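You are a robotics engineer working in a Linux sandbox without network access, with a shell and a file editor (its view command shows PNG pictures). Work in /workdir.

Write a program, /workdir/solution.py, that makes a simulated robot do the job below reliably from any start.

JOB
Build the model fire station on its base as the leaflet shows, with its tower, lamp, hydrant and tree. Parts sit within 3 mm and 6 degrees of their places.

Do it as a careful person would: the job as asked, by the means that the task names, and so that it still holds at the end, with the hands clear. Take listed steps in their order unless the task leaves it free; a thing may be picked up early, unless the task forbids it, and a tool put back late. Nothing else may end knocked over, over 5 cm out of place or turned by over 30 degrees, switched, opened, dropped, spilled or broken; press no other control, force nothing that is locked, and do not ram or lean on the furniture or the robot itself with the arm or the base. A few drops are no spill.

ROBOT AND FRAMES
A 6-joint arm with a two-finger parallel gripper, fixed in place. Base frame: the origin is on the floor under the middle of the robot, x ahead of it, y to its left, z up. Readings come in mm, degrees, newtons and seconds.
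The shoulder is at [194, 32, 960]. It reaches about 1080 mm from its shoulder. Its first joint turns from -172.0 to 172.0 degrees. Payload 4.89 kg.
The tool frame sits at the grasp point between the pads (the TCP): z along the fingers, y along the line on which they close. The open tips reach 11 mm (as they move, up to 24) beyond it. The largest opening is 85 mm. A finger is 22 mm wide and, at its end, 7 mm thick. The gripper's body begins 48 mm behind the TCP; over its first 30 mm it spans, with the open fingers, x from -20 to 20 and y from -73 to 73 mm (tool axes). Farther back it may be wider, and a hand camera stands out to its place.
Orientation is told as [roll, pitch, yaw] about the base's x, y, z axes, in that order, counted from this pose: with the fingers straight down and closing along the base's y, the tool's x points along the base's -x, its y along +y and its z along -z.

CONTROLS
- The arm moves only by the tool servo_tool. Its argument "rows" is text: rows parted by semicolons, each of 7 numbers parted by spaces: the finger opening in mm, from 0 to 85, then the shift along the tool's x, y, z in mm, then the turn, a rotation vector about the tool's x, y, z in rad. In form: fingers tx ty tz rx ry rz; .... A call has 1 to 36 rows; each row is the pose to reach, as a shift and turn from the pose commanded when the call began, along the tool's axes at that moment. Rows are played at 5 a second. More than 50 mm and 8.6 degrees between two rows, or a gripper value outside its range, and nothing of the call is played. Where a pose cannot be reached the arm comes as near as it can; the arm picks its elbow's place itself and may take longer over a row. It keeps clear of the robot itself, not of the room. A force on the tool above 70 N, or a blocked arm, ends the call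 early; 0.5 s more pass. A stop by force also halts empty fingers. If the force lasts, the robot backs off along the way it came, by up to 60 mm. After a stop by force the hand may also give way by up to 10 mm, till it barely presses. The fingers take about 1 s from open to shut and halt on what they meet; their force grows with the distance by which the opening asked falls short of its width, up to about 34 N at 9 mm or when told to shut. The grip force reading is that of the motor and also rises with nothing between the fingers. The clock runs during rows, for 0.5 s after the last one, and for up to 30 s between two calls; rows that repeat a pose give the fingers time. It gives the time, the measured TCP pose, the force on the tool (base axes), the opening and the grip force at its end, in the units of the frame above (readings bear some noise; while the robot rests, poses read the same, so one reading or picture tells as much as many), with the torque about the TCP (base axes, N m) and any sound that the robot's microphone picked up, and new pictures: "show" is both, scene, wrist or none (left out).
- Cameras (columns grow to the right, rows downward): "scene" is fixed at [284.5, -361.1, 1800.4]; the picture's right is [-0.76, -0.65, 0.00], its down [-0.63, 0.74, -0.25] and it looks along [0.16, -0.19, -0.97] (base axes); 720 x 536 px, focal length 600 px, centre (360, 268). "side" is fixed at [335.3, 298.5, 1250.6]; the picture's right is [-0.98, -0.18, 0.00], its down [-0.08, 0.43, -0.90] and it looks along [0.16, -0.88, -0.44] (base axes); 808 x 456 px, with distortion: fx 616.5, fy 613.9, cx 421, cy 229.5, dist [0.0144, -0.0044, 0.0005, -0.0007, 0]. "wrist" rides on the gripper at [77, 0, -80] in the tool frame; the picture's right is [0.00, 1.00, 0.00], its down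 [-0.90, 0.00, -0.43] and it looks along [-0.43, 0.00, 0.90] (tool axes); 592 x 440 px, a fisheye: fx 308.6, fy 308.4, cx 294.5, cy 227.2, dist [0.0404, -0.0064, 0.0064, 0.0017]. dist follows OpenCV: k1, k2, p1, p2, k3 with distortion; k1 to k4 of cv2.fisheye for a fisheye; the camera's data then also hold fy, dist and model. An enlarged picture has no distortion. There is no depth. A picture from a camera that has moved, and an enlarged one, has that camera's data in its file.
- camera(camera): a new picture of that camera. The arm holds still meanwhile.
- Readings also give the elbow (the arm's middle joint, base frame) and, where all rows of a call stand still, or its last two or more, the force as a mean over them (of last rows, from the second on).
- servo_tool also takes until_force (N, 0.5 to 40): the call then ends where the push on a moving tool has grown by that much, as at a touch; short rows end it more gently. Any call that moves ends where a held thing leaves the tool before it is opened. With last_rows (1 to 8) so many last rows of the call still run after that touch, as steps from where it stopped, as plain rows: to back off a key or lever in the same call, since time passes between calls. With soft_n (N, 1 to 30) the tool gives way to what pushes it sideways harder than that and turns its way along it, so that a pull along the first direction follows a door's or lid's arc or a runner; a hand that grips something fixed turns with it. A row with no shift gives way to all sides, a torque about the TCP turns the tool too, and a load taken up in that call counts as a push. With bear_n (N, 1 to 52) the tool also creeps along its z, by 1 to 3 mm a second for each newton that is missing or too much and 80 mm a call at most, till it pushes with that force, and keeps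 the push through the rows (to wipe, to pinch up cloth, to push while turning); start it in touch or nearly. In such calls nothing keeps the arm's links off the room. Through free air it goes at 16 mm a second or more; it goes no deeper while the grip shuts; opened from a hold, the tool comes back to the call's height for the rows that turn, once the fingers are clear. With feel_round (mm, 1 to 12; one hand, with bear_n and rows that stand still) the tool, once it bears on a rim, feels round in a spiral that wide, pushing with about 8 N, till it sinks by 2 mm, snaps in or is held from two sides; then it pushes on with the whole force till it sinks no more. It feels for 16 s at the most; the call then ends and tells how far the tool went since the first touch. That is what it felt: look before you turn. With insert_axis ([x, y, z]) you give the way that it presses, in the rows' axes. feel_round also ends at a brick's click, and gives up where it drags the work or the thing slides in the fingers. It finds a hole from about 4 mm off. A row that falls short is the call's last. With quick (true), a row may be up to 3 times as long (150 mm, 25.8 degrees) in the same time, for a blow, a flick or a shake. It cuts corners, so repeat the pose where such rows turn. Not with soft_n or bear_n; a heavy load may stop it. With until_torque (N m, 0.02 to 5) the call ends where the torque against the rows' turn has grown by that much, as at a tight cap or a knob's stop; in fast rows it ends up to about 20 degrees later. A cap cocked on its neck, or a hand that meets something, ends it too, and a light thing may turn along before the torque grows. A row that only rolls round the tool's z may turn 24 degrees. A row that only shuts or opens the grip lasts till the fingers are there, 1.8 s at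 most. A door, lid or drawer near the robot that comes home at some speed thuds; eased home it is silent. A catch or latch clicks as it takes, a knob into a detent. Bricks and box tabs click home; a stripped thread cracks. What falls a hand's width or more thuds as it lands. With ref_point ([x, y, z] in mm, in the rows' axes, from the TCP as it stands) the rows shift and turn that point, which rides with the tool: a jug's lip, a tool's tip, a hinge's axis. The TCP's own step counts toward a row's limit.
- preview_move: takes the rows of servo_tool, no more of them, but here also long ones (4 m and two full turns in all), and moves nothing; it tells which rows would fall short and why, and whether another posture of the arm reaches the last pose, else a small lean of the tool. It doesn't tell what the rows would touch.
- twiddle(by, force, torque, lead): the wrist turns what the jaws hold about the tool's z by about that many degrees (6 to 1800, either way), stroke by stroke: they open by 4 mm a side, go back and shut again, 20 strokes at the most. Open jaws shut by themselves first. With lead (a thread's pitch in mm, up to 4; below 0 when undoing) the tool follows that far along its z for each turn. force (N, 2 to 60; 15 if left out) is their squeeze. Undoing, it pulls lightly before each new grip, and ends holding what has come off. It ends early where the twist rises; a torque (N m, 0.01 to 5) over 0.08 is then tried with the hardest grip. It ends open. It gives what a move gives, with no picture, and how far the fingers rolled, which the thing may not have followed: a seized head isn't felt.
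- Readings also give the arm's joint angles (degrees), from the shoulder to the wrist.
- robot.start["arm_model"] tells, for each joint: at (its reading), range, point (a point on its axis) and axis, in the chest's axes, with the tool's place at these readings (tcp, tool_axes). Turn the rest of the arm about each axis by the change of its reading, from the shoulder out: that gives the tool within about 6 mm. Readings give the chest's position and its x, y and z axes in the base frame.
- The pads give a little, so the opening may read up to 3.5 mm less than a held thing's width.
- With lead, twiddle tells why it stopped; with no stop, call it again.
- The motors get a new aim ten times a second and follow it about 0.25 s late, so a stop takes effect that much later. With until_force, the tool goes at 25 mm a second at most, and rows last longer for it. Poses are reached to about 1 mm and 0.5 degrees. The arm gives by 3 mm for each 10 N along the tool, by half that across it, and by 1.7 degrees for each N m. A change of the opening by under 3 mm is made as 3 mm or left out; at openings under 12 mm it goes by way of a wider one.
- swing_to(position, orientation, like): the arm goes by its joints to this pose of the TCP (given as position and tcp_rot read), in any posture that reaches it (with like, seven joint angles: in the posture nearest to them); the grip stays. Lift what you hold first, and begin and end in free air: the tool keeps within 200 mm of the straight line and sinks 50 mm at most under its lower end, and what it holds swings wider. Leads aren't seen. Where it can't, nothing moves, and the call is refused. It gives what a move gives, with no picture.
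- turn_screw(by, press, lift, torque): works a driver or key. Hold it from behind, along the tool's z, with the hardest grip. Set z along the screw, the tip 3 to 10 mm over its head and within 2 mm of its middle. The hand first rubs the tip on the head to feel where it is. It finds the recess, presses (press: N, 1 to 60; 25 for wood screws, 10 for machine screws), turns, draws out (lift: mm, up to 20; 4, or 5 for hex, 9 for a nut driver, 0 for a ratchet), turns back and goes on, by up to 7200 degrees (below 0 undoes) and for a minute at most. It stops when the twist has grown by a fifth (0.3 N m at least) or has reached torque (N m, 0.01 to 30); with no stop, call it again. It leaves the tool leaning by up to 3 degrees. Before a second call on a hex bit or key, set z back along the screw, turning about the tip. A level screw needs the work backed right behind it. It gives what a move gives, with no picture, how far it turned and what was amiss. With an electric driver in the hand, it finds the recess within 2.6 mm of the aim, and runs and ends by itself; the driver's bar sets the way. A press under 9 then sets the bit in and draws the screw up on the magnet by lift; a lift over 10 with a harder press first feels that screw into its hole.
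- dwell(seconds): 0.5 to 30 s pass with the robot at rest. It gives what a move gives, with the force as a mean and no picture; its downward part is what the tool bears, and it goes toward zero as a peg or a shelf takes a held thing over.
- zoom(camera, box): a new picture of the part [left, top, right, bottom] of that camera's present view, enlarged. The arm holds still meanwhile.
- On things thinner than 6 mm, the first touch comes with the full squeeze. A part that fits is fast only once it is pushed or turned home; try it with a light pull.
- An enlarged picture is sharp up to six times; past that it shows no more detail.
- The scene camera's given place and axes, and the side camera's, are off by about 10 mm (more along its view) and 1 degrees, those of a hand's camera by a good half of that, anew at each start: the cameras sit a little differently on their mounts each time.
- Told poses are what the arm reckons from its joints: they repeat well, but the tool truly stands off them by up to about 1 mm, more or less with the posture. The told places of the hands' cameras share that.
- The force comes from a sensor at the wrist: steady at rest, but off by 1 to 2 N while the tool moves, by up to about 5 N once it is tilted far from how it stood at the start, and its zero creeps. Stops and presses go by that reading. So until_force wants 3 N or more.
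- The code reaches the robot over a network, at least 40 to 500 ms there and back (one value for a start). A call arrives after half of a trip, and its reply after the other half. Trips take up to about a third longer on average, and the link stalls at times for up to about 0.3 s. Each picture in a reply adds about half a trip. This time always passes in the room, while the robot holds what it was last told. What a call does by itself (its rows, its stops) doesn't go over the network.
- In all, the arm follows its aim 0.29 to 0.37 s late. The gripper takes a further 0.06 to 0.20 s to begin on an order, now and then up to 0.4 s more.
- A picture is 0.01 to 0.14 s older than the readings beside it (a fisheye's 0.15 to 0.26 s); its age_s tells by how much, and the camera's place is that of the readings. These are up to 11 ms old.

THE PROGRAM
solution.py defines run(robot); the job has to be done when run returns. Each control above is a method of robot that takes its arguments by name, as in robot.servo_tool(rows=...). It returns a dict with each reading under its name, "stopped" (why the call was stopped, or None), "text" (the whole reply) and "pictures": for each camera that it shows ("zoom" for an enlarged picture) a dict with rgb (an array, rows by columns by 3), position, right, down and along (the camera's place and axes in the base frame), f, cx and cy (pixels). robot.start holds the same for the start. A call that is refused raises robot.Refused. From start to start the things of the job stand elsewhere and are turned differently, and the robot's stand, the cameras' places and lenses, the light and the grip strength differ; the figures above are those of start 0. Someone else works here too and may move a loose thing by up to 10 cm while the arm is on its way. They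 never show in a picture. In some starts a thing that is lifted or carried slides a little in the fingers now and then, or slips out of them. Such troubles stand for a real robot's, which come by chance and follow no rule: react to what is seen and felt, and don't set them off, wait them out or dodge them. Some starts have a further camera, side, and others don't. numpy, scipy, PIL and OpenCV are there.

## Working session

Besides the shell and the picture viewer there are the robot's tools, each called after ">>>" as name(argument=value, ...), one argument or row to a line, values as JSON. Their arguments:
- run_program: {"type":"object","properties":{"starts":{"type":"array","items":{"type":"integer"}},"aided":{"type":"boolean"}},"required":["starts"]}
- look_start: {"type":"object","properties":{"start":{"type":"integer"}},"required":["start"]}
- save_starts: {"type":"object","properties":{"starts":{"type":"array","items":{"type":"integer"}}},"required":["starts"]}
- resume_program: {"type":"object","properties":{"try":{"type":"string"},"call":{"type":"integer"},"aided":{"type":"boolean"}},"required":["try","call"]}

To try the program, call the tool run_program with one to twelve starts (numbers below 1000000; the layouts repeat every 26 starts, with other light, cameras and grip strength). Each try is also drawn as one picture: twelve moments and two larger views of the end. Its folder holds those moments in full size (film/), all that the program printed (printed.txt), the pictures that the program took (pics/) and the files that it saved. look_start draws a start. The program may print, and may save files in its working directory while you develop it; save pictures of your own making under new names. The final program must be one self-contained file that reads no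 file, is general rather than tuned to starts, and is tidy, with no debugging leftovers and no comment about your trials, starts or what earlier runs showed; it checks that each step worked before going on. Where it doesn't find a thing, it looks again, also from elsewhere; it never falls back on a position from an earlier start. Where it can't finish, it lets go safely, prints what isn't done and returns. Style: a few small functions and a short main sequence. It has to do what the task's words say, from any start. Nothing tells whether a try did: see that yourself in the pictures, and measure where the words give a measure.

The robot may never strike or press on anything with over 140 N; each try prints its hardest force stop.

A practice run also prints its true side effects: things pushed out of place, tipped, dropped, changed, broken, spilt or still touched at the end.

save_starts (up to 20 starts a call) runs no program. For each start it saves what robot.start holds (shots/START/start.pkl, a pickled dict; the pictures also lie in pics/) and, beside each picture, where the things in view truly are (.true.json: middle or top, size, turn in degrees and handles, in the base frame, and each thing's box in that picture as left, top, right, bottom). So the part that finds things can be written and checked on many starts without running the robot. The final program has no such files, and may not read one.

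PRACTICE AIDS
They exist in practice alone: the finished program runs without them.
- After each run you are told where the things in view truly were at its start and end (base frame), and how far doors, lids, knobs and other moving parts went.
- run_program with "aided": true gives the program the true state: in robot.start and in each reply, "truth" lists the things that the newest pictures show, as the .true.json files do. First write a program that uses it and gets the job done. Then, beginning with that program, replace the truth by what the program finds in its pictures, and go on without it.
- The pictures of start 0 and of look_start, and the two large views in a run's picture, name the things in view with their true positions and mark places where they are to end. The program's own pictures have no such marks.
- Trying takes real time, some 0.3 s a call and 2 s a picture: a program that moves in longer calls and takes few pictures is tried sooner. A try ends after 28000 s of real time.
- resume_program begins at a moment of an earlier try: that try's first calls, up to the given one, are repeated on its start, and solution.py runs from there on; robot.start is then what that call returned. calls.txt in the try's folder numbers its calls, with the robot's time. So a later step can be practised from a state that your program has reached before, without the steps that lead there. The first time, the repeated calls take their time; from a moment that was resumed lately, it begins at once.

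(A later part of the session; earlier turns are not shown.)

>>> run_program(
  starts=[265,286,287,290,292,293,294,295,296,297,298,299],
  aided=true,
)

```text
start 265: the program ran to its end; ended at 930 s after 408 calls; force stops 0; side effects: none; picture: runs/040_start265/film.png
truly, at the start (base frame, mm): diorama base middle [647.0, -497.0, 803.0], turned -90.0 degrees; long brick wall middle [719.0, -252.0, 790.0], turned -90.0 degrees; short brick wall middle [644.0, -297.0, 790.0], turned -90.0 degrees; short brick wall middle [644.0, -197.0, 790.0], turned -90.0 degrees; red bay door middle [567.0, -297.0, 774.0], turned -90.0 degrees; red bay door middle [567.0, -197.0, 774.0], turned -90.0 degrees; name wall middle [494.0, -432.0, 764.0], turned -90.0 degrees; station roof middle [676.0, -829.0, 761.0], turned -112.0 degrees; hose tower middle [421.0, -425.0, 803.0], turned -6.0 degrees; belfry middle [438.0, -514.0, 767.0], turned -138.0 degrees; green spire middle [474.0, -645.0, 765.0], turned -157.0 degrees; street lamp middle [579.0, -701.0, 782.0], turned -60.0 degrees; hydrant middle [569.0, -345.0, 757.0], turned 7.0 degrees; model tree middle [433.0, -787.0, 783.0], turned 178.0 degrees; black work board middle [589.0, -497.0, 749.0], turned -90.0 degrees
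truly, at the end (base frame, mm): diorama base middle [647.0, -497.0, 803.0], turned -90.0 degrees; long brick wall middle [710.0, -462.0, 810.0], turned -90.0 degrees; short brick wall middle [671.0, -392.0, 810.0], turned 0.0 degrees; short brick wall middle [671.0, -532.0, 810.0], turned 0.0 degrees; red bay door middle [633.0, -427.0, 794.0], turned -90.0 degrees; red bay door middle [633.0, -497.0, 794.0], turned -90.0 degrees; name wall middle [633.0, -462.0, 836.0], turned -90.0 degrees; station roof middle [671.0, -462.0, 865.0], turned -90.0 degrees; hose tower middle [690.0, -589.0, 823.0], turned 0.0 degrees; belfry middle [690.0, -589.0, 891.0], turned 180.0 degrees; green spire middle [690.0, -589.0, 920.0], turned 0.0 degrees; street lamp middle [587.0, -385.0, 802.0], turned -35.0 degrees; hydrant middle [585.0, -540.0, 777.0], turned 53.0 degrees; model tree middle [604.0, -593.0, 803.0], turned 119.0 degrees; black work board middle [589.0, -497.0, 749.0], turned -90.0 degrees; leaflet middle [886.0, -442.0, 873.0], turned -88.0 degrees
Not done: nothing

start 286: the program ran to its end; ended at 1006 s after 421 calls; force stops 0; side effects: none; picture: runs/040_start286/film.png
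truly, at the start (base frame, mm): diorama base middle [594.0, -489.0, 803.0], turned -89.0 degrees; long brick wall middle [662.0, -243.0, 790.0], turned -89.0 degrees; short brick wall middle [588.0, -289.0, 790.0], turned -89.0 degrees; short brick wall middle [586.0, -189.0, 790.0], turned -89.0 degrees; red bay door middle [511.0, -290.0, 774.0], turned -89.0 degrees; red bay door middle [509.0, -190.0, 774.0], turned -89.0 degrees; name wall middle [440.0, -426.0, 764.0], turned -89.0 degrees; station roof middle [636.0, -822.0, 761.0], turned 70.0 degrees; hose tower middle [403.0, -732.0, 803.0], turned -106.0 degrees; belfry middle [444.0, -856.0, 767.0], turned -34.0 degrees; green spire middle [355.0, -599.0, 763.0], turned -113.0 degrees; street lamp middle [367.0, -315.0, 782.0], turned 110.0 degrees; hydrant middle [370.0, -513.0, 757.0], turned -37.0 degrees; model tree middle [528.0, -830.0, 783.0], turned -94.0 degrees
truly, at the end (base frame, mm): diorama base middle [594.0, -489.0, 803.0], turned -89.0 degrees; long brick wall middle [656.0, -453.0, 810.0], turned -89.0 degrees; short brick wall middle [616.0, -384.0, 810.0], turned 1.0 degrees; short brick wall middle [618.0, -523.0, 810.0], turned 1.0 degrees; red bay door middle [578.0, -419.0, 794.0], turned -89.0 degrees; red bay door middle [579.0, -489.0, 794.0], turned -89.0 degrees; name wall middle [578.0, -454.0, 836.0], turned -89.0 degrees; station roof middle [617.0, -453.0, 865.0], turned -89.0 degrees; hose tower middle [637.0, -580.0, 823.0], turned 1.0 degrees; belfry middle [637.0, -581.0, 891.0], turned 1.0 degrees; green spire middle [637.0, -581.0, 920.0], turned -89.0 degrees; street lamp middle [532.0, -378.0, 802.0], turned 94.0 degrees; hydrant middle [532.0, -533.0,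 777.0], turned -58.0 degrees; model tree middle [552.0, -586.0, 803.0], turned 6.0 degrees; black work board middle [536.0, -490.0, 749.0], turned -89.0 degrees; leaflet middle [864.0, -509.0, 873.0], turned -84.0 degrees
Not done: nothing

start 287: the program ran to its end; ended at 1074 s after 415 calls; force stops 0; side effects: none; picture: runs/040_start287/film.png
truly, at the start (base frame, mm): diorama base middle [547.0, -497.0, 803.0], turned -90.0 degrees; long brick wall middle [619.0, -252.0, 790.0], turned -90.0 degrees; short brick wall middle [544.0, -297.0, 790.0], turned -90.0 degrees; short brick wall middle [544.0, -197.0, 790.0], turned -90.0 degrees; red bay door middle [467.0, -297.0, 774.0], turned -90.0 degrees; red bay door middle [467.0, -197.0, 774.0], turned -90.0 degrees; name wall middle [394.0, -432.0, 764.0], turned -90.0 degrees; station roof middle [644.0, -822.0, 761.0], turned 118.0 degrees; hose tower middle [328.0, -530.0, 803.0], turned -176.0 degrees; belfry middle [342.0, -825.0, 767.0], turned -23.0 degrees; green spire middle [454.0, -688.0, 765.0], turned -132.0 degrees; street lamp middle [364.0, -277.0, 782.0], turned 146.0 degrees; hydrant middle [306.0, -596.0, 749.0], turned 58.0 degrees; model tree middle [364.0, -643.0, 783.0], turned 55.0 degrees; black work board middle [489.0, -497.0, 749.0], turned -90.0 degrees; leaflet middle [796.0, -455.0, 873.0], turned -92.0 degrees
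truly, at the end (base frame, mm): diorama base middle [547.0, -497.0, 803.0], turned -90.0 degrees; long brick wall middle [609.0, -462.0, 810.0], turned -90.0 degrees; short brick wall middle [570.0, -392.0, 810.0], turned 0.0 degrees; short brick wall middle [571.0, -532.0, 810.0], turned 0.0 degrees; red bay door middle [532.0, -427.0, 794.0], turned -90.0 degrees; red bay door middle [532.0, -497.0, 794.0], turned -90.0 degrees; name wall middle [532.0, -462.0, 836.0], turned -90.0 degrees; station roof middle [571.0, -462.0, 865.0], turned 90.0 degrees; hose tower middle [589.0, -589.0, 823.0], turned -180.0 degrees; belfry middle [590.0, -589.0, 891.0], turned 0.0 degrees; green spire middle [590.0, -589.0, 920.0], turned 0.0 degrees; street lamp middle [487.0, -385.0, 802.0], turned -103.0 degrees; hydrant middle [485.0, -541.0, 777.0], turned 53.0 degrees; model tree middle [503.0, -593.0, 803.0], turned -29.0 degrees; black work board middle [489.0, -497.0, 749.0], turned -90.0 degrees; leaflet middle [796.0, -455.0, 873.0], turned -92.0 degrees
Not done: nothing

start 290: the program ran to its end; ended at 998 s after 438 calls; force stops 0; side effects: none; picture: runs/040_start290/film.png
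truly, at the start (base frame, mm): diorama base middle [497.0, -497.0, 803.0], turned -90.0 degrees; long brick wall middle [569.0, -252.0, 790.0], turned -90.0 degrees; short brick wall middle [494.0, -297.0, 790.0], turned -90.0 degrees; short brick wall middle [494.0, -197.0, 790.0], turned -90.0 degrees; red bay door middle [417.0, -297.0, 774.0], turned -90.0 degrees; red bay door middle [417.0, -197.0, 774.0], turned -90.0 degrees; name wall middle [344.0, -432.0, 764.0], turned -90.0 degrees; station roof middle [587.0, -814.0, 761.0], turned -76.0 degrees; hose tower middle [366.0, -699.0, 803.0], turned -130.0 degrees; belfry middle [454.0, -739.0, 767.0], turned -80.0 degrees; green spire middle [359.0, -861.0, 765.0], turned 5.0 degrees; street lamp middle [317.0, -250.0, 782.0], turned 25.0 degrees; hydrant middle [254.0, -470.0, 749.0], turned 23.0 degrees; model tree middle [344.0, -553.0, 783.0], turned 109.0 degrees; black work board middle [439.0, -497.0, 749.0], turned -90.0 degrees
truly, at the end (base frame, mm): diorama base middle [497.0, -497.0, 803.0], turned -90.0 degrees; long brick wall middle [560.0, -462.0, 810.0], turned -90.0 degrees; short brick wall middle [521.0, -392.0, 810.0], turned 0.0 degrees; short brick wall middle [521.0, -531.0, 810.0], turned 0.0 degrees; red bay door middle [482.0, -427.0, 794.0], turned -91.0 degrees; red bay door middle [482.0, -497.0, 794.0], turned -90.0 degrees; name wall middle [482.0, -462.0, 836.0], turned -90.0 degrees; station roof middle [521.0, -462.0, 865.0], turned -90.0 degrees; hose tower middle [540.0, -589.0, 823.0], turned -90.0 degrees; belfry middle [539.0, -589.0, 891.0], turned 0.0 degrees; green spire middle [540.0, -589.0, 920.0], turned -90.0 degrees; street lamp middle [437.0,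 -385.0, 802.0], turned 42.0 degrees; hydrant middle [435.0, -541.0, 777.0], turned 14.0 degrees; model tree middle [453.0, -593.0, 803.0], turned 71.0 degrees; black work board middle [439.0, -497.0, 749.0], turned -90.0 degrees; leaflet middle [775.0, -482.0, 873.0], turned -97.0 degrees
Not done: nothing

start 292: the program ran to its end; ended at 977 s after 431 calls; force stops 0; side effects: none; picture: runs/040_start292/film.png
truly, at the start (base frame, mm): diorama base middle [642.0, -452.0, 803.0], turned -89.0 degrees; long brick wall middle [710.0, -206.0, 790.0], turned -89.0 degrees; short brick wall middle [636.0, -252.0, 790.0], turned -89.0 degrees; short brick wall middle [634.0, -152.0, 790.0], turned -89.0 degrees; red bay door middle [559.0, -254.0, 774.0], turned -89.0 degrees; red bay door middle [557.0, -154.0, 774.0], turned -89.0 degrees; name wall middle [488.0, -390.0, 764.0], turned -89.0 degrees; station roof middle [708.0, -732.0, 761.0], turned -87.0 degrees; hose tower middle [437.0, -584.0, 803.0], turned 115.0 degrees; belfry middle [474.0, -641.0, 767.0], turned -165.0 degrees; green spire middle [545.0, -704.0, 765.0], turned -145.0 degrees; street lamp middle [425.0, -340.0, 782.0], turned 97.0 degrees; hydrant middle [527.0, -822.0, 757.0], turned 127.0 degrees; model tree middle [436.0, -462.0, 783.0], turned 174.0 degrees; black work board middle [584.0, -453.0, 749.0], turned -89.0 degrees
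truly, at the end (base frame, mm): diorama base middle [642.0, -452.0, 803.0], turned -89.0 degrees; long brick wall middle [703.0, -416.0, 810.0], turned -89.0 degrees; short brick wall middle [663.0, -347.0, 810.0], turned 1.0 degrees; short brick wall middle [666.0, -487.0, 810.0], turned 1.0 degrees; red bay door middle [626.0, -382.0, 794.0], turned -89.0 degrees; red bay door middle [627.0, -453.0, 794.0], turned -89.0 degrees; name wall middle [626.0, -417.0, 836.0], turned -89.0 degrees; station roof middle [665.0, -417.0, 865.0], turned -89.0 degrees; hose tower middle [685.0, -544.0, 823.0], turned 91.0 degrees; belfry middle [686.0, -543.0, 891.0], turned -179.0 degrees; green spire middle [686.0, -544.0, 920.0], turned -89.0 degrees; street lamp middle [580.0, -342.0, 802.0], turned 113.0 degrees; hydrant middle [581.0, -497.0, 777.0], turned -140.0 degrees; model tree middle [600.0, -549.0, 803.0], turned 179.0 degrees; black work board middle [584.0, -453.0, 749.0], turned -89.0 degrees; leaflet middle [911.0, -517.0, 873.0], turned -94.0 degrees
Not done: nothing

start 293: the program ran to its end; ended at 1028 s after 400 calls; force stops 0; side effects: none; picture: runs/040_start293/film.png
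truly, at the start (base frame, mm): diorama base middle [541.0, -433.0, 803.0], turned -89.0 degrees; long brick wall middle [607.0, -186.0, 790.0], turned -89.0 degrees; short brick wall middle [533.0, -233.0, 790.0], turned -89.0 degrees; short brick wall middle [531.0, -133.0, 790.0], turned -89.0 degrees; red bay door middle [456.0, -235.0, 774.0], turned -89.0 degrees; red bay door middle [454.0, -135.0, 774.0], turned -89.0 degrees; name wall middle [387.0, -372.0, 764.0], turned -89.0 degrees; station roof middle [593.0, -769.0, 761.0], turned 97.0 degrees; hose tower middle [325.0, -442.0, 803.0], turned 53.0 degrees; belfry middle [420.0, -480.0, 767.0], turned 152.0 degrees; green spire middle [407.0, -785.0, 765.0], turned -31.0 degrees; street lamp middle [367.0, -503.0, 782.0], turned -174.0 degrees; hydrant middle [325.0, -633.0, 757.0], turned -98.0 degrees; model tree middle [346.0, -785.0, 783.0], turned 11.0 degrees
truly, at the end (base frame, mm): diorama base middle [541.0, -433.0, 803.0], turned -89.0 degrees; long brick wall middle [602.0, -397.0, 810.0], turned -89.0 degrees; short brick wall middle [566.0, -468.0, 810.0], turned 2.0 degrees; short brick wall middle [562.0, -328.0, 810.0], turned 1.0 degrees; red bay door middle [525.0, -364.0, 794.0], turned -88.0 degrees; red bay door middle [526.0, -434.0, 794.0], turned -89.0 degrees; name wall middle [525.0, -399.0, 836.0], turned -89.0 degrees; station roof middle [564.0, -398.0, 865.0], turned 91.0 degrees; hose tower middle [586.0, -524.0, 823.0], turned 91.0 degrees; belfry middle [586.0, -524.0, 891.0], turned 92.0 degrees; green spire middle [586.0, -524.0, 920.0], turned -88.0 degrees; street lamp middle [479.0, -322.0, 802.0], turned -94.0 degrees; hydrant middle [480.0, -478.0, 777.0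], turned 50.0 degrees; model tree middle [500.0, -530.0, 803.0], turned 19.0 degrees; black work board middle [483.0, -434.0, 749.0], turned -89.0 degrees; leaflet middle [805.0, -433.0, 873.0], turned -91.0 degrees
Not done: nothing

start 294: the program ran to its end; ended at 1278 s after 469 calls; force stops 0; side effects: none; picture: runs/040_start294/film.png
truly, at the start (base frame, mm): diorama base middle [697.0, -397.0, 803.0], turned -90.0 degrees; long brick wall middle [769.0, -152.0, 790.0], turned -90.0 degrees; short brick wall middle [694.0, -197.0, 790.0], turned -90.0 degrees; short brick wall middle [694.0, -97.0, 790.0], turned -90.0 degrees; red bay door middle [617.0, -197.0, 774.0], turned -90.0 degrees; red bay door middle [617.0, -97.0, 774.0], turned -90.0 degrees; name wall middle [544.0, -332.0, 764.0], turned -90.0 degrees; station roof middle [750.0, -736.0, 761.0], turned -175.0 degrees; hose tower middle [470.0, -537.0, 803.0], turned 6.0 degrees; belfry middle [619.0, -771.0, 767.0], turned -137.0 degrees; green spire middle [631.0, -609.0, 765.0], turned 82.0 degrees; street lamp middle [507.0, -221.0, 782.0], turned 60.0 degrees; hydrant middle [579.0, -437.0, 757.0], turned -127.0 degrees; model tree middle [538.0, -491.0, 783.0], turned -55.0 degrees
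truly, at the end (base frame, mm): diorama base middle [697.0, -397.0, 803.0], turned -90.0 degrees; long brick wall middle [759.0, -362.0, 810.0], turned -90.0 degrees; short brick wall middle [720.0, -292.0, 810.0], turned 0.0 degrees; short brick wall middle [720.0, -432.0, 810.0], turned 0.0 degrees; red bay door middle [682.0, -327.0, 794.0], turned -90.0 degrees; red bay door middle [682.0, -397.0, 794.0], turned -90.0 degrees; name wall middle [682.0, -362.0, 836.0], turned -90.0 degrees; station roof middle [721.0, -362.0, 865.0], turned -90.0 degrees; hose tower middle [739.0, -489.0, 823.0], turned 0.0 degrees; belfry middle [739.0, -489.0, 891.0], turned -90.0 degrees; green spire middle [739.0, -489.0, 920.0], turned 91.0 degrees; street lamp middle [637.0, -285.0, 802.0], turned 145.0 degrees; hydrant middle [635.0, -441.0, 777.0], turned -51.0 degrees; model tree middle [653.0, -493.0, 803.0], turned -23.0 degrees; black work board middle [639.0, -397.0, 749.0], turned -90.0 degrees; leaflet middle [952.0, -346.0, 873.0], turned -82.0 degrees
Looking again: the hydrant is not where it was
Not done: nothing

start 295: the program ran to its end; ended at 970 s after 411 calls; force stops 0; side effects: none; picture: runs/040_start295/film.png
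truly, at the start (base frame, mm): diorama base middle [497.0, -497.0, 803.0], turned -90.0 degrees; long brick wall middle [569.0, -252.0, 790.0], turned -90.0 degrees; short brick wall middle [494.0, -297.0, 790.0], turned -90.0 degrees; short brick wall middle [494.0, -197.0, 790.0], turned -90.0 degrees; red bay door middle [417.0, -297.0, 774.0], turned -90.0 degrees; red bay door middle [417.0, -197.0, 774.0], turned -90.0 degrees; name wall middle [344.0, -432.0, 764.0], turned -90.0 degrees; station roof middle [561.0, -777.0, 761.0], turned 6.0 degrees; hose tower middle [298.0, -440.0, 803.0], turned 75.0 degrees; belfry middle [409.0, -736.0, 767.0], turned -70.0 degrees; green spire middle [278.0, -803.0, 765.0], turned -166.0 degrees; street lamp middle [320.0, -312.0, 782.0], turned 118.0 degrees; hydrant middle [394.0, -481.0, 757.0], turned 168.0 degrees; model tree middle [377.0, -677.0, 783.0], turned 124.0 degrees; black work board middle [439.0, -497.0, 749.0], turned -90.0 degrees; leaflet middle [738.0, -487.0, 873.0], turned -88.0 degrees
truly, at the end (base frame, mm): diorama base middle [497.0, -497.0, 803.0], turned -90.0 degrees; long brick wall middle [559.0, -462.0, 810.0], turned -90.0 degrees; short brick wall middle [521.0, -392.0, 810.0], turned 0.0 degrees; short brick wall middle [520.0, -532.0, 810.0], turned 0.0 degrees; red bay door middle [482.0, -427.0, 794.0], turned -90.0 degrees; red bay door middle [482.0, -497.0, 794.0], turned -90.0 degrees; name wall middle [482.0, -462.0, 836.0], turned 90.0 degrees; station roof middle [521.0, -462.0, 865.0], turned -90.0 degrees; hose tower middle [539.0, -589.0, 823.0], turned 0.0 degrees; belfry middle [539.0, -589.0, 891.0], turned -90.0 degrees; green spire middle [539.0, -589.0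, 920.0], turned -180.0 degrees; street lamp middle [437.0, -385.0, 802.0], turned 147.0 degrees; hydrant middle [435.0, -541.0, 777.0], turned 158.0 degrees; model tree middle [453.0, -593.0, 803.0], turned -25.0 degrees; black work board middle [439.0, -497.0, 749.0], turned -90.0 degrees; leaflet middle [738.0, -487.0, 873.0], turned -88.0 degrees
Not done: nothing

start 296: the program ran to its end; ended at 1007 s after 441 calls; force stops 0; side effects: none; picture: runs/040_start296/film.png
truly, at the start (base frame, mm): diorama base middle [494.0, -512.0, 803.0], turned -90.0 degrees; long brick wall middle [566.0, -267.0, 790.0], turned -90.0 degrees; short brick wall middle [491.0, -312.0, 790.0], turned -90.0 degrees; short brick wall middle [492.0, -212.0, 790.0], turned -90.0 degrees; red bay door middle [414.0, -312.0, 774.0], turned -90.0 degrees; red bay door middle [415.0, -212.0, 774.0], turned -90.0 degrees; name wall middle [341.0, -447.0, 764.0], turned -90.0 degrees; station roof middle [487.0, -847.0, 761.0], turned 125.0 degrees; hose tower middle [300.0, -836.0, 803.0], turned 94.0 degrees; belfry middle [280.0, -747.0, 767.0], turned -1.0 degrees; green spire middle [292.0, -564.0, 765.0], turned 107.0 degrees; street lamp middle [293.0, -633.0, 782.0], turned -137.0 degrees; hydrant middle [291.0, -304.0, 757.0], turned -129.0 degrees; model tree middle [378.0, -453.0, 783.0], turned 74.0 degrees; black work board middle [436.0, -512.0, 749.0], turned -90.0 degrees
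truly, at the end (base frame, mm): diorama base middle [494.0, -512.0, 803.0], turned -90.0 degrees; long brick wall middle [557.0, -477.0, 810.0], turned -90.0 degrees; short brick wall middle [518.0, -407.0, 810.0], turned 0.0 degrees; short brick wall middle [518.0, -547.0, 810.0], turned 0.0 degrees; red bay door middle [479.0, -442.0, 794.0], turned -89.0 degrees; red bay door middle [479.0, -512.0, 794.0], turned -90.0 degrees; name wall middle [480.0, -477.0, 836.0], turned -90.0 degrees; station roof middle [518.0, -477.0, 865.0], turned 90.0 degrees; hose tower middle [536.0, -604.0, 823.0], turned 90.0 degrees; belfry middle [536.0, -604.0, 891.0], turned 90.0 degrees; green spire middle [536.0, -605.0, 920.0], turned 90.0 degrees; street lamp middle [435.0, -400.0, 802.0], turned -114.0 degrees; hydrant middle [433.0, -556.0, 777.0], turned 2.0 degrees; model tree middle [451.0, -608.0, 803.0], turned -48.0 degrees; leaflet middle [725.0, -537.0, 873.0], turned -91.0 degrees; black work board middle [436.0, -512.0, 749.0], turned -90.0 degrees
Looking again: the arm was stopped on its way, or lost what it held
Not done: nothing

start 297: the program ran to its end; ended at 1049 s after 439 calls; force stops 0; side effects: none; picture: runs/040_start297/film.png
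truly, at the start (base frame, mm): diorama base middle [545.0, -544.0, 803.0], turned -89.0 degrees; long brick wall middle [613.0, -298.0, 790.0], turned -89.0 degrees; short brick wall middle [539.0, -345.0, 790.0], turned -89.0 degrees; short brick wall middle [537.0, -245.0, 790.0], turned -89.0 degrees; red bay door middle [462.0, -346.0, 774.0], turned -89.0 degrees; red bay door middle [460.0, -246.0, 774.0], turned -89.0 degrees; name wall middle [391.0, -482.0, 764.0], turned -89.0 degrees; station roof middle [587.0, -784.0, 761.0], turned -96.0 degrees; hose tower middle [345.0, -645.0, 803.0], turned -23.0 degrees; belfry middle [377.0, -893.0, 767.0], turned -65.0 degrees; green spire middle [422.0, -789.0, 765.0], turned -55.0 degrees; street lamp middle [498.0, -871.0, 782.0], turned -36.0 degrees; hydrant middle [495.0, -776.0, 757.0], turned 145.0 degrees; model tree middle [351.0, -422.0, 783.0], turned 22.0 degrees; leaflet middle [793.0, -453.0, 873.0], turned -94.0 degrees
truly, at the end (base frame, mm): diorama base middle [545.0, -544.0, 803.0], turned -89.0 degrees; long brick wall middle [607.0, -509.0, 810.0], turned -89.0 degrees; short brick wall middle [567.0, -439.0, 810.0], turned 1.0 degrees; short brick wall middle [569.0, -579.0, 810.0], turned 1.0 degrees; red bay door middle [529.0, -475.0, 794.0], turned -89.0 degrees; red bay door middle [530.0, -545.0, 794.0], turned -89.0 degrees; name wall middle [530.0, -510.0, 836.0], turned -89.0 degrees; station roof middle [568.0, -509.0, 865.0], turned 91.0 degrees; hose tower middle [589.0, -636.0, 823.0], turned 1.0 degrees; belfry middle [589.0, -636.0, 891.0], turned -89.0 degrees; green spire middle [589.0, -637.0, 920.0], turned -89.0 degrees; street lamp middle [483.0, -434.0,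 802.0], turned 66.0 degrees; hydrant middle [484.0, -589.0, 777.0], turned -161.0 degrees; model tree middle [503.0, -641.0, 803.0], turned -91.0 degrees; black work board middle [487.0, -545.0, 749.0], turned -89.0 degrees; leaflet middle [793.0, -453.0, 873.0], turned -94.0 degrees
Looking again: the roof is not where it was
Not done: nothing

start 298: the program ran to its end; ended at 1046 s after 456 calls; force stops 0; side effects: none; picture: runs/040_start298/film.png
truly, at the start (base frame, mm): diorama base middle [550.0, -447.0, 803.0], turned -90.0 degrees; long brick wall middle [621.0, -202.0, 790.0], turned -90.0 degrees; short brick wall middle [546.0, -247.0, 790.0], turned -90.0 degrees; short brick wall middle [546.0, -147.0, 790.0], turned -90.0 degrees; red bay door middle [469.0, -247.0, 774.0], turned -90.0 degrees; red bay door middle [469.0, -147.0, 774.0], turned -90.0 degrees; name wall middle [396.0, -382.0, 764.0], turned -90.0 degrees; station roof middle [592.0, -697.0, 761.0], turned -87.0 degrees; hose tower middle [358.0, -570.0, 803.0], turned 92.0 degrees; belfry middle [396.0, -785.0, 767.0], turned -157.0 degrees; green spire middle [368.0, -649.0, 765.0], turned -118.0 degrees; street lamp middle [374.0, -184.0, 782.0], turned -55.0 degrees; hydrant middle [323.0, -728.0, 757.0], turned 168.0 degrees; model tree middle [348.0, -468.0, 783.0], turned -21.0 degrees; black work board middle [492.0, -447.0, 749.0], turned -90.0 degrees
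truly, at the end (base frame, mm): diorama base middle [550.0, -447.0, 803.0], turned -90.0 degrees; long brick wall middle [612.0, -412.0, 810.0], turned -90.0 degrees; short brick wall middle [573.0, -483.0, 810.0], turned 0.0 degrees; short brick wall middle [573.0, -342.0, 810.0], turned 0.0 degrees; red bay door middle [535.0, -378.0, 794.0], turned -90.0 degrees; red bay door middle [535.0, -448.0, 794.0], turned -90.0 degrees; name wall middle [535.0, -413.0, 836.0], turned -90.0 degrees; station roof middle [573.0, -412.0, 865.0], turned -90.0 degrees; hose tower middle [592.0, -539.0, 823.0], turned 0.0 degrees; belfry middle [592.0, -539.0, 891.0], turned 180.0 degrees; green spire middle [592.0, -538.0, 920.0], turned -90.0 degrees; street lamp middle [489.0, -335.0, 802.0], turned -60.0 degrees; hydrant middle [488.0, -491.0, 777.0], turned -45.0 degrees; model tree middle [506.0, -543.0, 803.0], turned -84.0 degrees; black work board middle [492.0, -447.0, 749.0], turned -90.0 degrees; leaflet middle [791.0, -417.0, 873.0], turned -90.0 degrees
Looking again: the arm was stopped on its way, or lost what it held
Looking again: the arm was stopped on its way, or lost what it held
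Not done: nothing

start 299: the program ran to its end; ended at 2341 s after 687 calls; force stops 0; side effects: none; picture: runs/040_start299/film.png
truly, at the start (base frame, mm): diorama base middle [700.0, -446.0, 803.0], turned -90.0 degrees; long brick wall middle [773.0, -201.0, 790.0], turned -90.0 degrees; short brick wall middle [698.0, -246.0, 790.0], turned -90.0 degrees; short brick wall middle [698.0, -146.0, 790.0], turned -90.0 degrees; red bay door middle [621.0, -246.0, 774.0], turned -90.0 degrees; red bay door middle [621.0, -146.0, 774.0], turned -90.0 degrees; name wall middle [548.0, -381.0, 764.0], turned -90.0 degrees; station roof middle [719.0, -692.0, 761.0], turned 94.0 degrees; hose tower middle [533.0, -541.0, 803.0], turned -133.0 degrees; belfry middle [483.0, -727.0, 767.0], turned 29.0 degrees; green spire middle [595.0, -784.0, 765.0], turned 33.0 degrees; street lamp middle [663.0, -190.0, 782.0], turned -142.0 degrees; hydrant middle [572.0, -431.0, 757.0], turned -139.0 degrees; model tree middle [619.0, -661.0, 783.0], turned -175.0 degrees; black work board middle [642.0, -446.0, 749.0], turned -90.0 degrees
truly, at the end (base frame, mm): diorama base middle [700.0, -446.0, 803.0], turned -90.0 degrees; long brick wall middle [763.0, -411.0, 810.0], turned -90.0 degrees; short brick wall middle [724.0, -341.0, 810.0], turned 0.0 degrees; short brick wall middle [698.0, -146.0, 790.0], turned -90.0 degrees; red bay door middle [686.0, -376.0, 794.0], turned -90.0 degrees; red bay door middle [686.0, -446.0, 794.0], turned -90.0 degrees; name wall middle [546.0, -381.0, 764.0], turned -90.0 degrees; station roof middle [724.0, -411.0, 865.0], turned 90.0 degrees; hose tower middle [742.0, -538.0, 823.0], turned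 -90.0 degrees; belfry middle [742.0, -538.0, 891.0], turned 90.0 degrees; green spire middle [742.0, -538.0, 920.0], turned 90.0 degrees; street lamp middle [641.0, -334.0, 802.0], turned -60.0 degrees; hydrant middle [572.0, -431.0, 757.0], turned -139.0 degrees; model tree middle [656.0, -542.0, 803.0], turned -47.0 degrees; black work board middle [642.0, -446.0, 749.0], turned -90.0 degrees; leaflet middle [964.0, -477.0, 873.0], turned -87.0 degrees
Looking again: the right wall is not where it was
Looking again: the right wall is not where it was
Looking again: the right wall is not where it was
Looking again: the right wall is not where it was
GIVEN UP right wall
Looking again: the right wall is not where it was
Looking again: the name wall is not where it was
Looking again: the name wall is not where it was
Looking again: the name wall is not where it was
Looking again: the name wall is not where it was
GIVEN UP name wall
Looking again: the name wall is not where it was
Looking again: the fingers met something on the way down to the hydrant
Looking again: the fingers met something on the way down to the hydrant
Looking again: the fingers met something on the way down to the hydrant
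Looking again: the fingers met something on the way down to the hydrant
GIVEN UP hydrant
Looking again: the fingers met something on the way down to the hydrant
Not done: nothing
```

```bash
cd /workdir && grep -v "guess" runs/040_start299/log.txt | head -64 | cut -c1-200
```

```text
[9 18] rough board (674.49 -444.58 740.00 | 0.00 0.00 -89.37)
[9 18] board (640.37 -443.79 740.00 | -0.00 -0.00 -89.97) 0.5257468417917973
[9 18] board (640.37 -443.79 740.00 | -0.00 -0.00 -89.97) 0.526748876520502
[9 18] gain [0.91942856 0.99008158 1.07859284]
[19 42] calibrated (3.84 -6.74 0.22 | 0.10 -0.91 -0.31) 1.0038658143854908 base (700.32 -446.04 747.84 | 0.09 -0.03 -90.12) 0.82 0.83
[19 42] board (642.47 -445.84 747.84 | 0.00 -0.00 -90.11) TRUE-est [-0.5 -0.2  5.7] tilt 0
[19 42] find roof 4 0.80 ('(718.79 -692.00 747.90 | -0.00 -0.00 94.41)', 'TRUE-est [0.2 0.  0.6] tilt 0')
[19 42] find tower 4 0.74 ('(533.04 -540.77 747.70 | 0.00 0.00 46.59)', 'TRUE-est [-0.  -0.2  0.2] tilt 0')
[19 42] find long wall 4 0.83 ('(772.62 -200.94 747.77 | 0.00 -0.00 -90.14)', 'TRUE-est [ 0.4 -0.1  0.4] tilt 0')
[19 42] find tree 4 0.82 ('(618.89 -660.95 747.86 | -0.00 0.00 92.96)', 'TRUE-est [ 0.1 -0.   0.4] tilt 0')
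[19 42] find left wall 4 0.87 ('(697.49 -246.07 747.84 | 0.00 -0.00 90.02)', 'TRUE-est [0.5 0.1 0.3] tilt 0')
[19 42] find right wall 4 0.69 ('(541.34 -350.49 758.43 | -18.44 22.29 -96.98)', 'TRUE-est [145.4 121.1  -5.2] tilt 0')
[19 42] find spire 4 0.66 False
[19 42] find name wall 4 0.66 False
[19 42] find belfry 4 0.66 False
[19 42] find left door 4 0.78 ('(620.65 -245.86 747.77 | -0.00 -0.00 89.99)', 'TRUE-est [ 0.4 -0.1  0.4] tilt 0')
[19 42] find right door 4 0.68 ('(620.81 -145.98 747.81 | -0.00 -0.00 90.14)', 'TRUE-est [ 0.2 -0.   0.3] tilt 0')
[19 42] find lamp 4 0.72 ('(662.67 -189.80 747.86 | 0.00 -0.00 47.50)', 'TRUE-est [ 0.3 -0.2 -0.3] tilt 0')
[19 42] find hydrant 4 0.81 ('(572.22 -430.83 747.96 | 0.00 -0.00 159.69)', 'TRUE-est [-0.2 -0.2  0.5] tilt 0')
[19 42] find spire 4 0.66 ('(594.75 -783.27 747.86 | 0.00 -0.00 -146.89)', 'TRUE-est [ 0.2 -0.7 -3.1] tilt 0')
[19 42] find name wall 4 0.65 ('(693.50 -143.23 809.93 | 50.21 85.65 -37.29)', 'TRUE-est [-146.2 -222.   -46.7] tilt 0')
[19 42] find belfry 4 0.56 ('(482.92 -726.50 747.80 | -0.00 -0.00 119.17)', 'TRUE-est [ 0.1 -0.5  0.8] tilt 0')
[23 82] find long wall 2 0.77 ('(772.93 -201.23 747.06 | 0.00 -0.00 -90.13)', 'TRUE-est [0.1 0.2 1.1] tilt 0')
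[23 82] top long wall 0.88 1.95
[23 82] plan long wall cost 0.3 ('(-0.00 0.00 75.95 | 180.00 0.00 180.00)', 30, '(762.56 -411.15 767.92 | 0.09 -0.03 -90.12)')
[25 87] known
[29 102] measure long wall (-0.53 -0.06 0.01 | -0.02 -0.04 -0.01) 0.91 TRUE-est [0.1 0.2 1.1] tilt 0
[33 112] gripped 6.0 [-0.2  0.2  0.6] 36.8
[34 112] measure long wall (0.31 0.41 0.31 | -0.10 0.08 -0.15) 0.94 TRUE-est [ 0.1 -0.3  1.1] tilt 0
[38 122] hold 6.0 (0.08 0.11 -0.08 | -0.09 -0.03 0.09) 0.94 (0.26 0.13 -0.37 | -0.08 0.07 0.10) 0.90 (0.27 0.13 -0.39 | -0.08 0.09 0.10) 0.87 (0.25 0.13 -0.35 | -0.08 0.07 0.10) 0.88 (0.26 0.14 -0.38 
[39 122] measure base (-0.09 0.20 0.05 | -0.02 -0.00 0.03) 0.89 TRUE-est [-0.2  0.   0.6] tilt 0
[42 129]   settled (0.00 0.24 87.83 | -0.15 -0.03 0.18) [ 0.1  0.3 -0.5]
[43 132]   lower 80.5 (0.04 0.40 80.70 | -0.16 -0.01 0.18) [ 0.   0.1 -0.2] 6.0 ['']
[44 139]   lower 4 (0.10 0.11 3.70 | -0.16 -0.01 0.18) [ 0.2  0.2 -0.4] 6.0 ['']
[45 142]   lower -6 (0.24 0.05 -0.63 | -0.18 0.01 0.19) [-0.9  0.2  2. ] 6.0 ['stopped in row 10: the force on the tool']
[49 149] measure long wall (0.25 0.20 0.10 | -0.05 -0.04 0.28) 0.96 TRUE-est [0.3 0.  0.2] tilt 0
[54 163] find left wall 2 0.83 ('(697.83 -246.00 747.36 | 0.00 0.00 89.88)', 'TRUE-est [ 0.2 -0.   0.8] tilt 0')
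[54 163] top left wall 0.80 1.85
[54 163] plan left wall cost 0.2 ('(-0.00 0.00 75.95 | 180.00 0.00 180.00)', 30, '(724.27 -340.87 767.85 | -0.03 -0.07 -0.09)')
[56 168] known right wall 0.32 1.00
[59 177] measure left wall (-0.17 0.11 0.00 | -0.02 -0.03 0.05) 0.99 TRUE-est [ 0.2 -0.   0.8] tilt 0
[63 187] gripped 6.0 [-0.4  0.2  0.3] 36.6
[64 187] measure left wall (0.02 -0.32 0.08 | -0.02 0.16 0.06) 0.98 TRUE-est [ 0.  -0.2  0.8] tilt 0
[68 198] hold 6.0 (-0.02 0.05 0.00 | 0.10 -0.03 -0.18) 0.75 (0.09 -0.04 3.65 | 0.05 -0.18 -0.10) 0.85 (0.99 -0.04 3.43 | 0.03 -1.24 -0.15) 0.84 (0.06 -0.05 3.68 | 0.05 -0.18 -0.10) 0.83 (0.99 -0.04 3.
[69 198] measure base (0.19 -0.03 0.21 | -0.01 -0.02 0.03) 0.87 TRUE-est [-0.5 -0.1  0.5] tilt 0
[70 201]   settled (0.41 -0.02 87.74 | 0.04 -0.34 0.09) [ 0.   0.3 -0.2]
[71 204]   lower 80.5 (0.59 -0.05 81.04 | 0.05 -0.33 0.10) [-0.3  0.5  0. ] 6.0 ['']
[72 212]   lower 4 (0.45 0.41 3.21 | 0.05 -0.31 0.09) [-0.4  0.4  0.1] 6.0 ['']
[73 215]   lower -6 (0.25 0.34 -0.38 | 0.03 -0.17 0.08) [-0.2  0.3  0.3] 6.0 ['stopped in row 10: the force on the tool']
[77 221] measure left wall (-0.00 0.31 0.08 | -0.06 -0.07 -0.16) 0.95 TRUE-est [-0.1 -0.   0.1] tilt 0
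[82 232] find right wall 2 0.44 ('(484.50 -410.80 859.83 | 36.56 -24.01 -108.04)', 'TRUE-est [259.   49.1 -80.5] tilt 0')
[86 251] find right wall 4 0.40 False
[86 251] TROUBLE the right wall is not where it was ['']
[95 279] find base 4 0.76 ('(700.16 -445.80 747.69 | 0.00 0.00 -90.10)', 'TRUE-est [-0.2 -0.2  0.7] tilt 0')
[99 290] find base 2 0.65 ('(700.19 -446.05 748.02 | 0.00 -0.00 -90.10)', 'TRUE-est [-0.2  0.   0.4] tilt 0')
[103 312] find base 4 0.65 ('(700.24 -446.04 747.93 | 0.00 -0.00 -90.11)', 'TRUE-est [-0.2  0.   0.5] tilt 0')
[103 312] stock long wall 0.90 0.92
[103 312] stock left wall 0.87 0.83
[103 312] stock left door 0.99 1.00
[103 312] stock right door 1.00 1.00
[103 312] stock name wall 0.94 0.85
[103 312] stock roof 0.91 1.00
[103 312] stock tower 0.93 1.00
[103 312] stock belfry 0.75 1.00
```

```bash
cd /workdir && awk '/find left wall/{f=1;next} f{print} /find right wall/{if(f)exit}' runs/040_start299/log.txt | cut -c1-120; grep -n "hydrant" runs/040_start299/log.txt | grep -v stock | tail -14 | cut -c1-220; python3 - <<'E'
import json
R=[json.loads(l) for l in open('/workdir/runs/040_start299/replies.txt')]
for r in R:
    if r['n']>480 and r.get('stopped') and r['position'][2]<800 and r['position'][0]<620: print(r['n'], r.get('position'), r.get('tcp_rot'), r.get('ft_force'), r['grip_width'], r.get('stopped')[:30])
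E
```

```text
[19 42]   guess 0.04 (723.79 -482.68 809.70 | -0.00 -0.00 3.50)
[19 42]   guess 0.16 (563.52 -360.78 789.67 | -0.00 0.00 -89.75)
[19 42]   guess 0.29 (557.27 -379.32 779.28 | 89.92 90.00 0.00)
[19 42]   guess 0.06 (534.60 -414.88 750.77 | 90.00 -0.00 134.01)
[19 42]   guess 0.69 (552.64 -367.05 795.17 | -18.44 22.29 -96.98)
[19 42] find right wall 4 0.69 ('(541.34 -350.49 758.43 | -18.44 22.29 -96.98)', 'TRUE-est [145.4 121.1  -5.2] tilt 0')
1323:[562 1961] TROUBLE the fingers met something on the way down to the hydrant ['stopped in row 3: the force on the tool ']
1343:[579 2013] find hydrant 2 0.97 ('(572.49 -430.82 748.23 | 0.00 -0.00 39.57)', 'TRUE-est [-0.5 -0.2  0.3] tilt 0')
1344:[579 2013] plan hydrant cost 6.0 ('(-7.49 0.00 28.54 | 180.00 22.00 180.00)', 36, '(638.44 -489.82 767.81 | -0.00 -0.00 -15.10)')
1346:[584 2035] measure hydrant (0.19 0.07 0.02 | 0.00 0.01 -0.00) 0.78 TRUE-est [-0.5 -0.2  0.3] tilt 0
1347:[586 2038] TROUBLE the fingers met something on the way down to the hydrant ['stopped in row 3: the force on the tool ']
1364:[603 2083] find hydrant 2 0.97 ('(572.42 -430.90 747.87 | -0.00 0.00 -50.99)', 'TRUE-est [-0.4 -0.1  0.6] tilt 0')
1365:[603 2083] plan hydrant cost 6.8 ('(7.49 0.00 28.54 | 180.00 -22.00 180.00)', 36, '(638.24 -489.87 768.00 | 0.00 0.00 164.90)')
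1367:[608 2106] measure hydrant (0.17 -0.04 0.00 | -0.00 0.02 -0.00) 1.00 TRUE-est [-0.4 -0.1  0.6] tilt 0
1368:[610 2111] TROUBLE the fingers met something on the way down to the hydrant ['stopped in row 10: the force on the tool']
1388:[627 2169] find hydrant 2 0.94 ('(572.60 -430.63 748.00 | -0.00 0.00 -158.13)', 'TRUE-est [-0.6 -0.4  0.5] tilt 0')
1389:[627 2169] plan hydrant cost 8.3 ('(-8.74 0.00 27.05 | 180.00 12.00 180.00)', 36, '(638.30 -490.17 767.85 | -0.00 -0.00 -15.09)')
1391:[632 2191] measure hydrant (0.52 -0.08 0.03 | -0.00 0.02 -0.00) 0.95 TRUE-est [-0.6 -0.4  0.5] tilt 0
1392:[634 2195] GIVEN UP hydrant
1393:[634 2195] TROUBLE the fingers met something on the way down to the hydrant ['stopped in row 9: the force on the tool ']
610 [566.5, -434.6, 782.3] [0.0, 22.0, -155.8] [1.2, -0.6, 3.2] 36.4 stopped in row 10: the force o
634 [578.4, -424.2, 781.3] [-0.2, -11.8, -128.2] [2.3, 0.7, 0.3] 36.0 stopped in row 9: the force on
```

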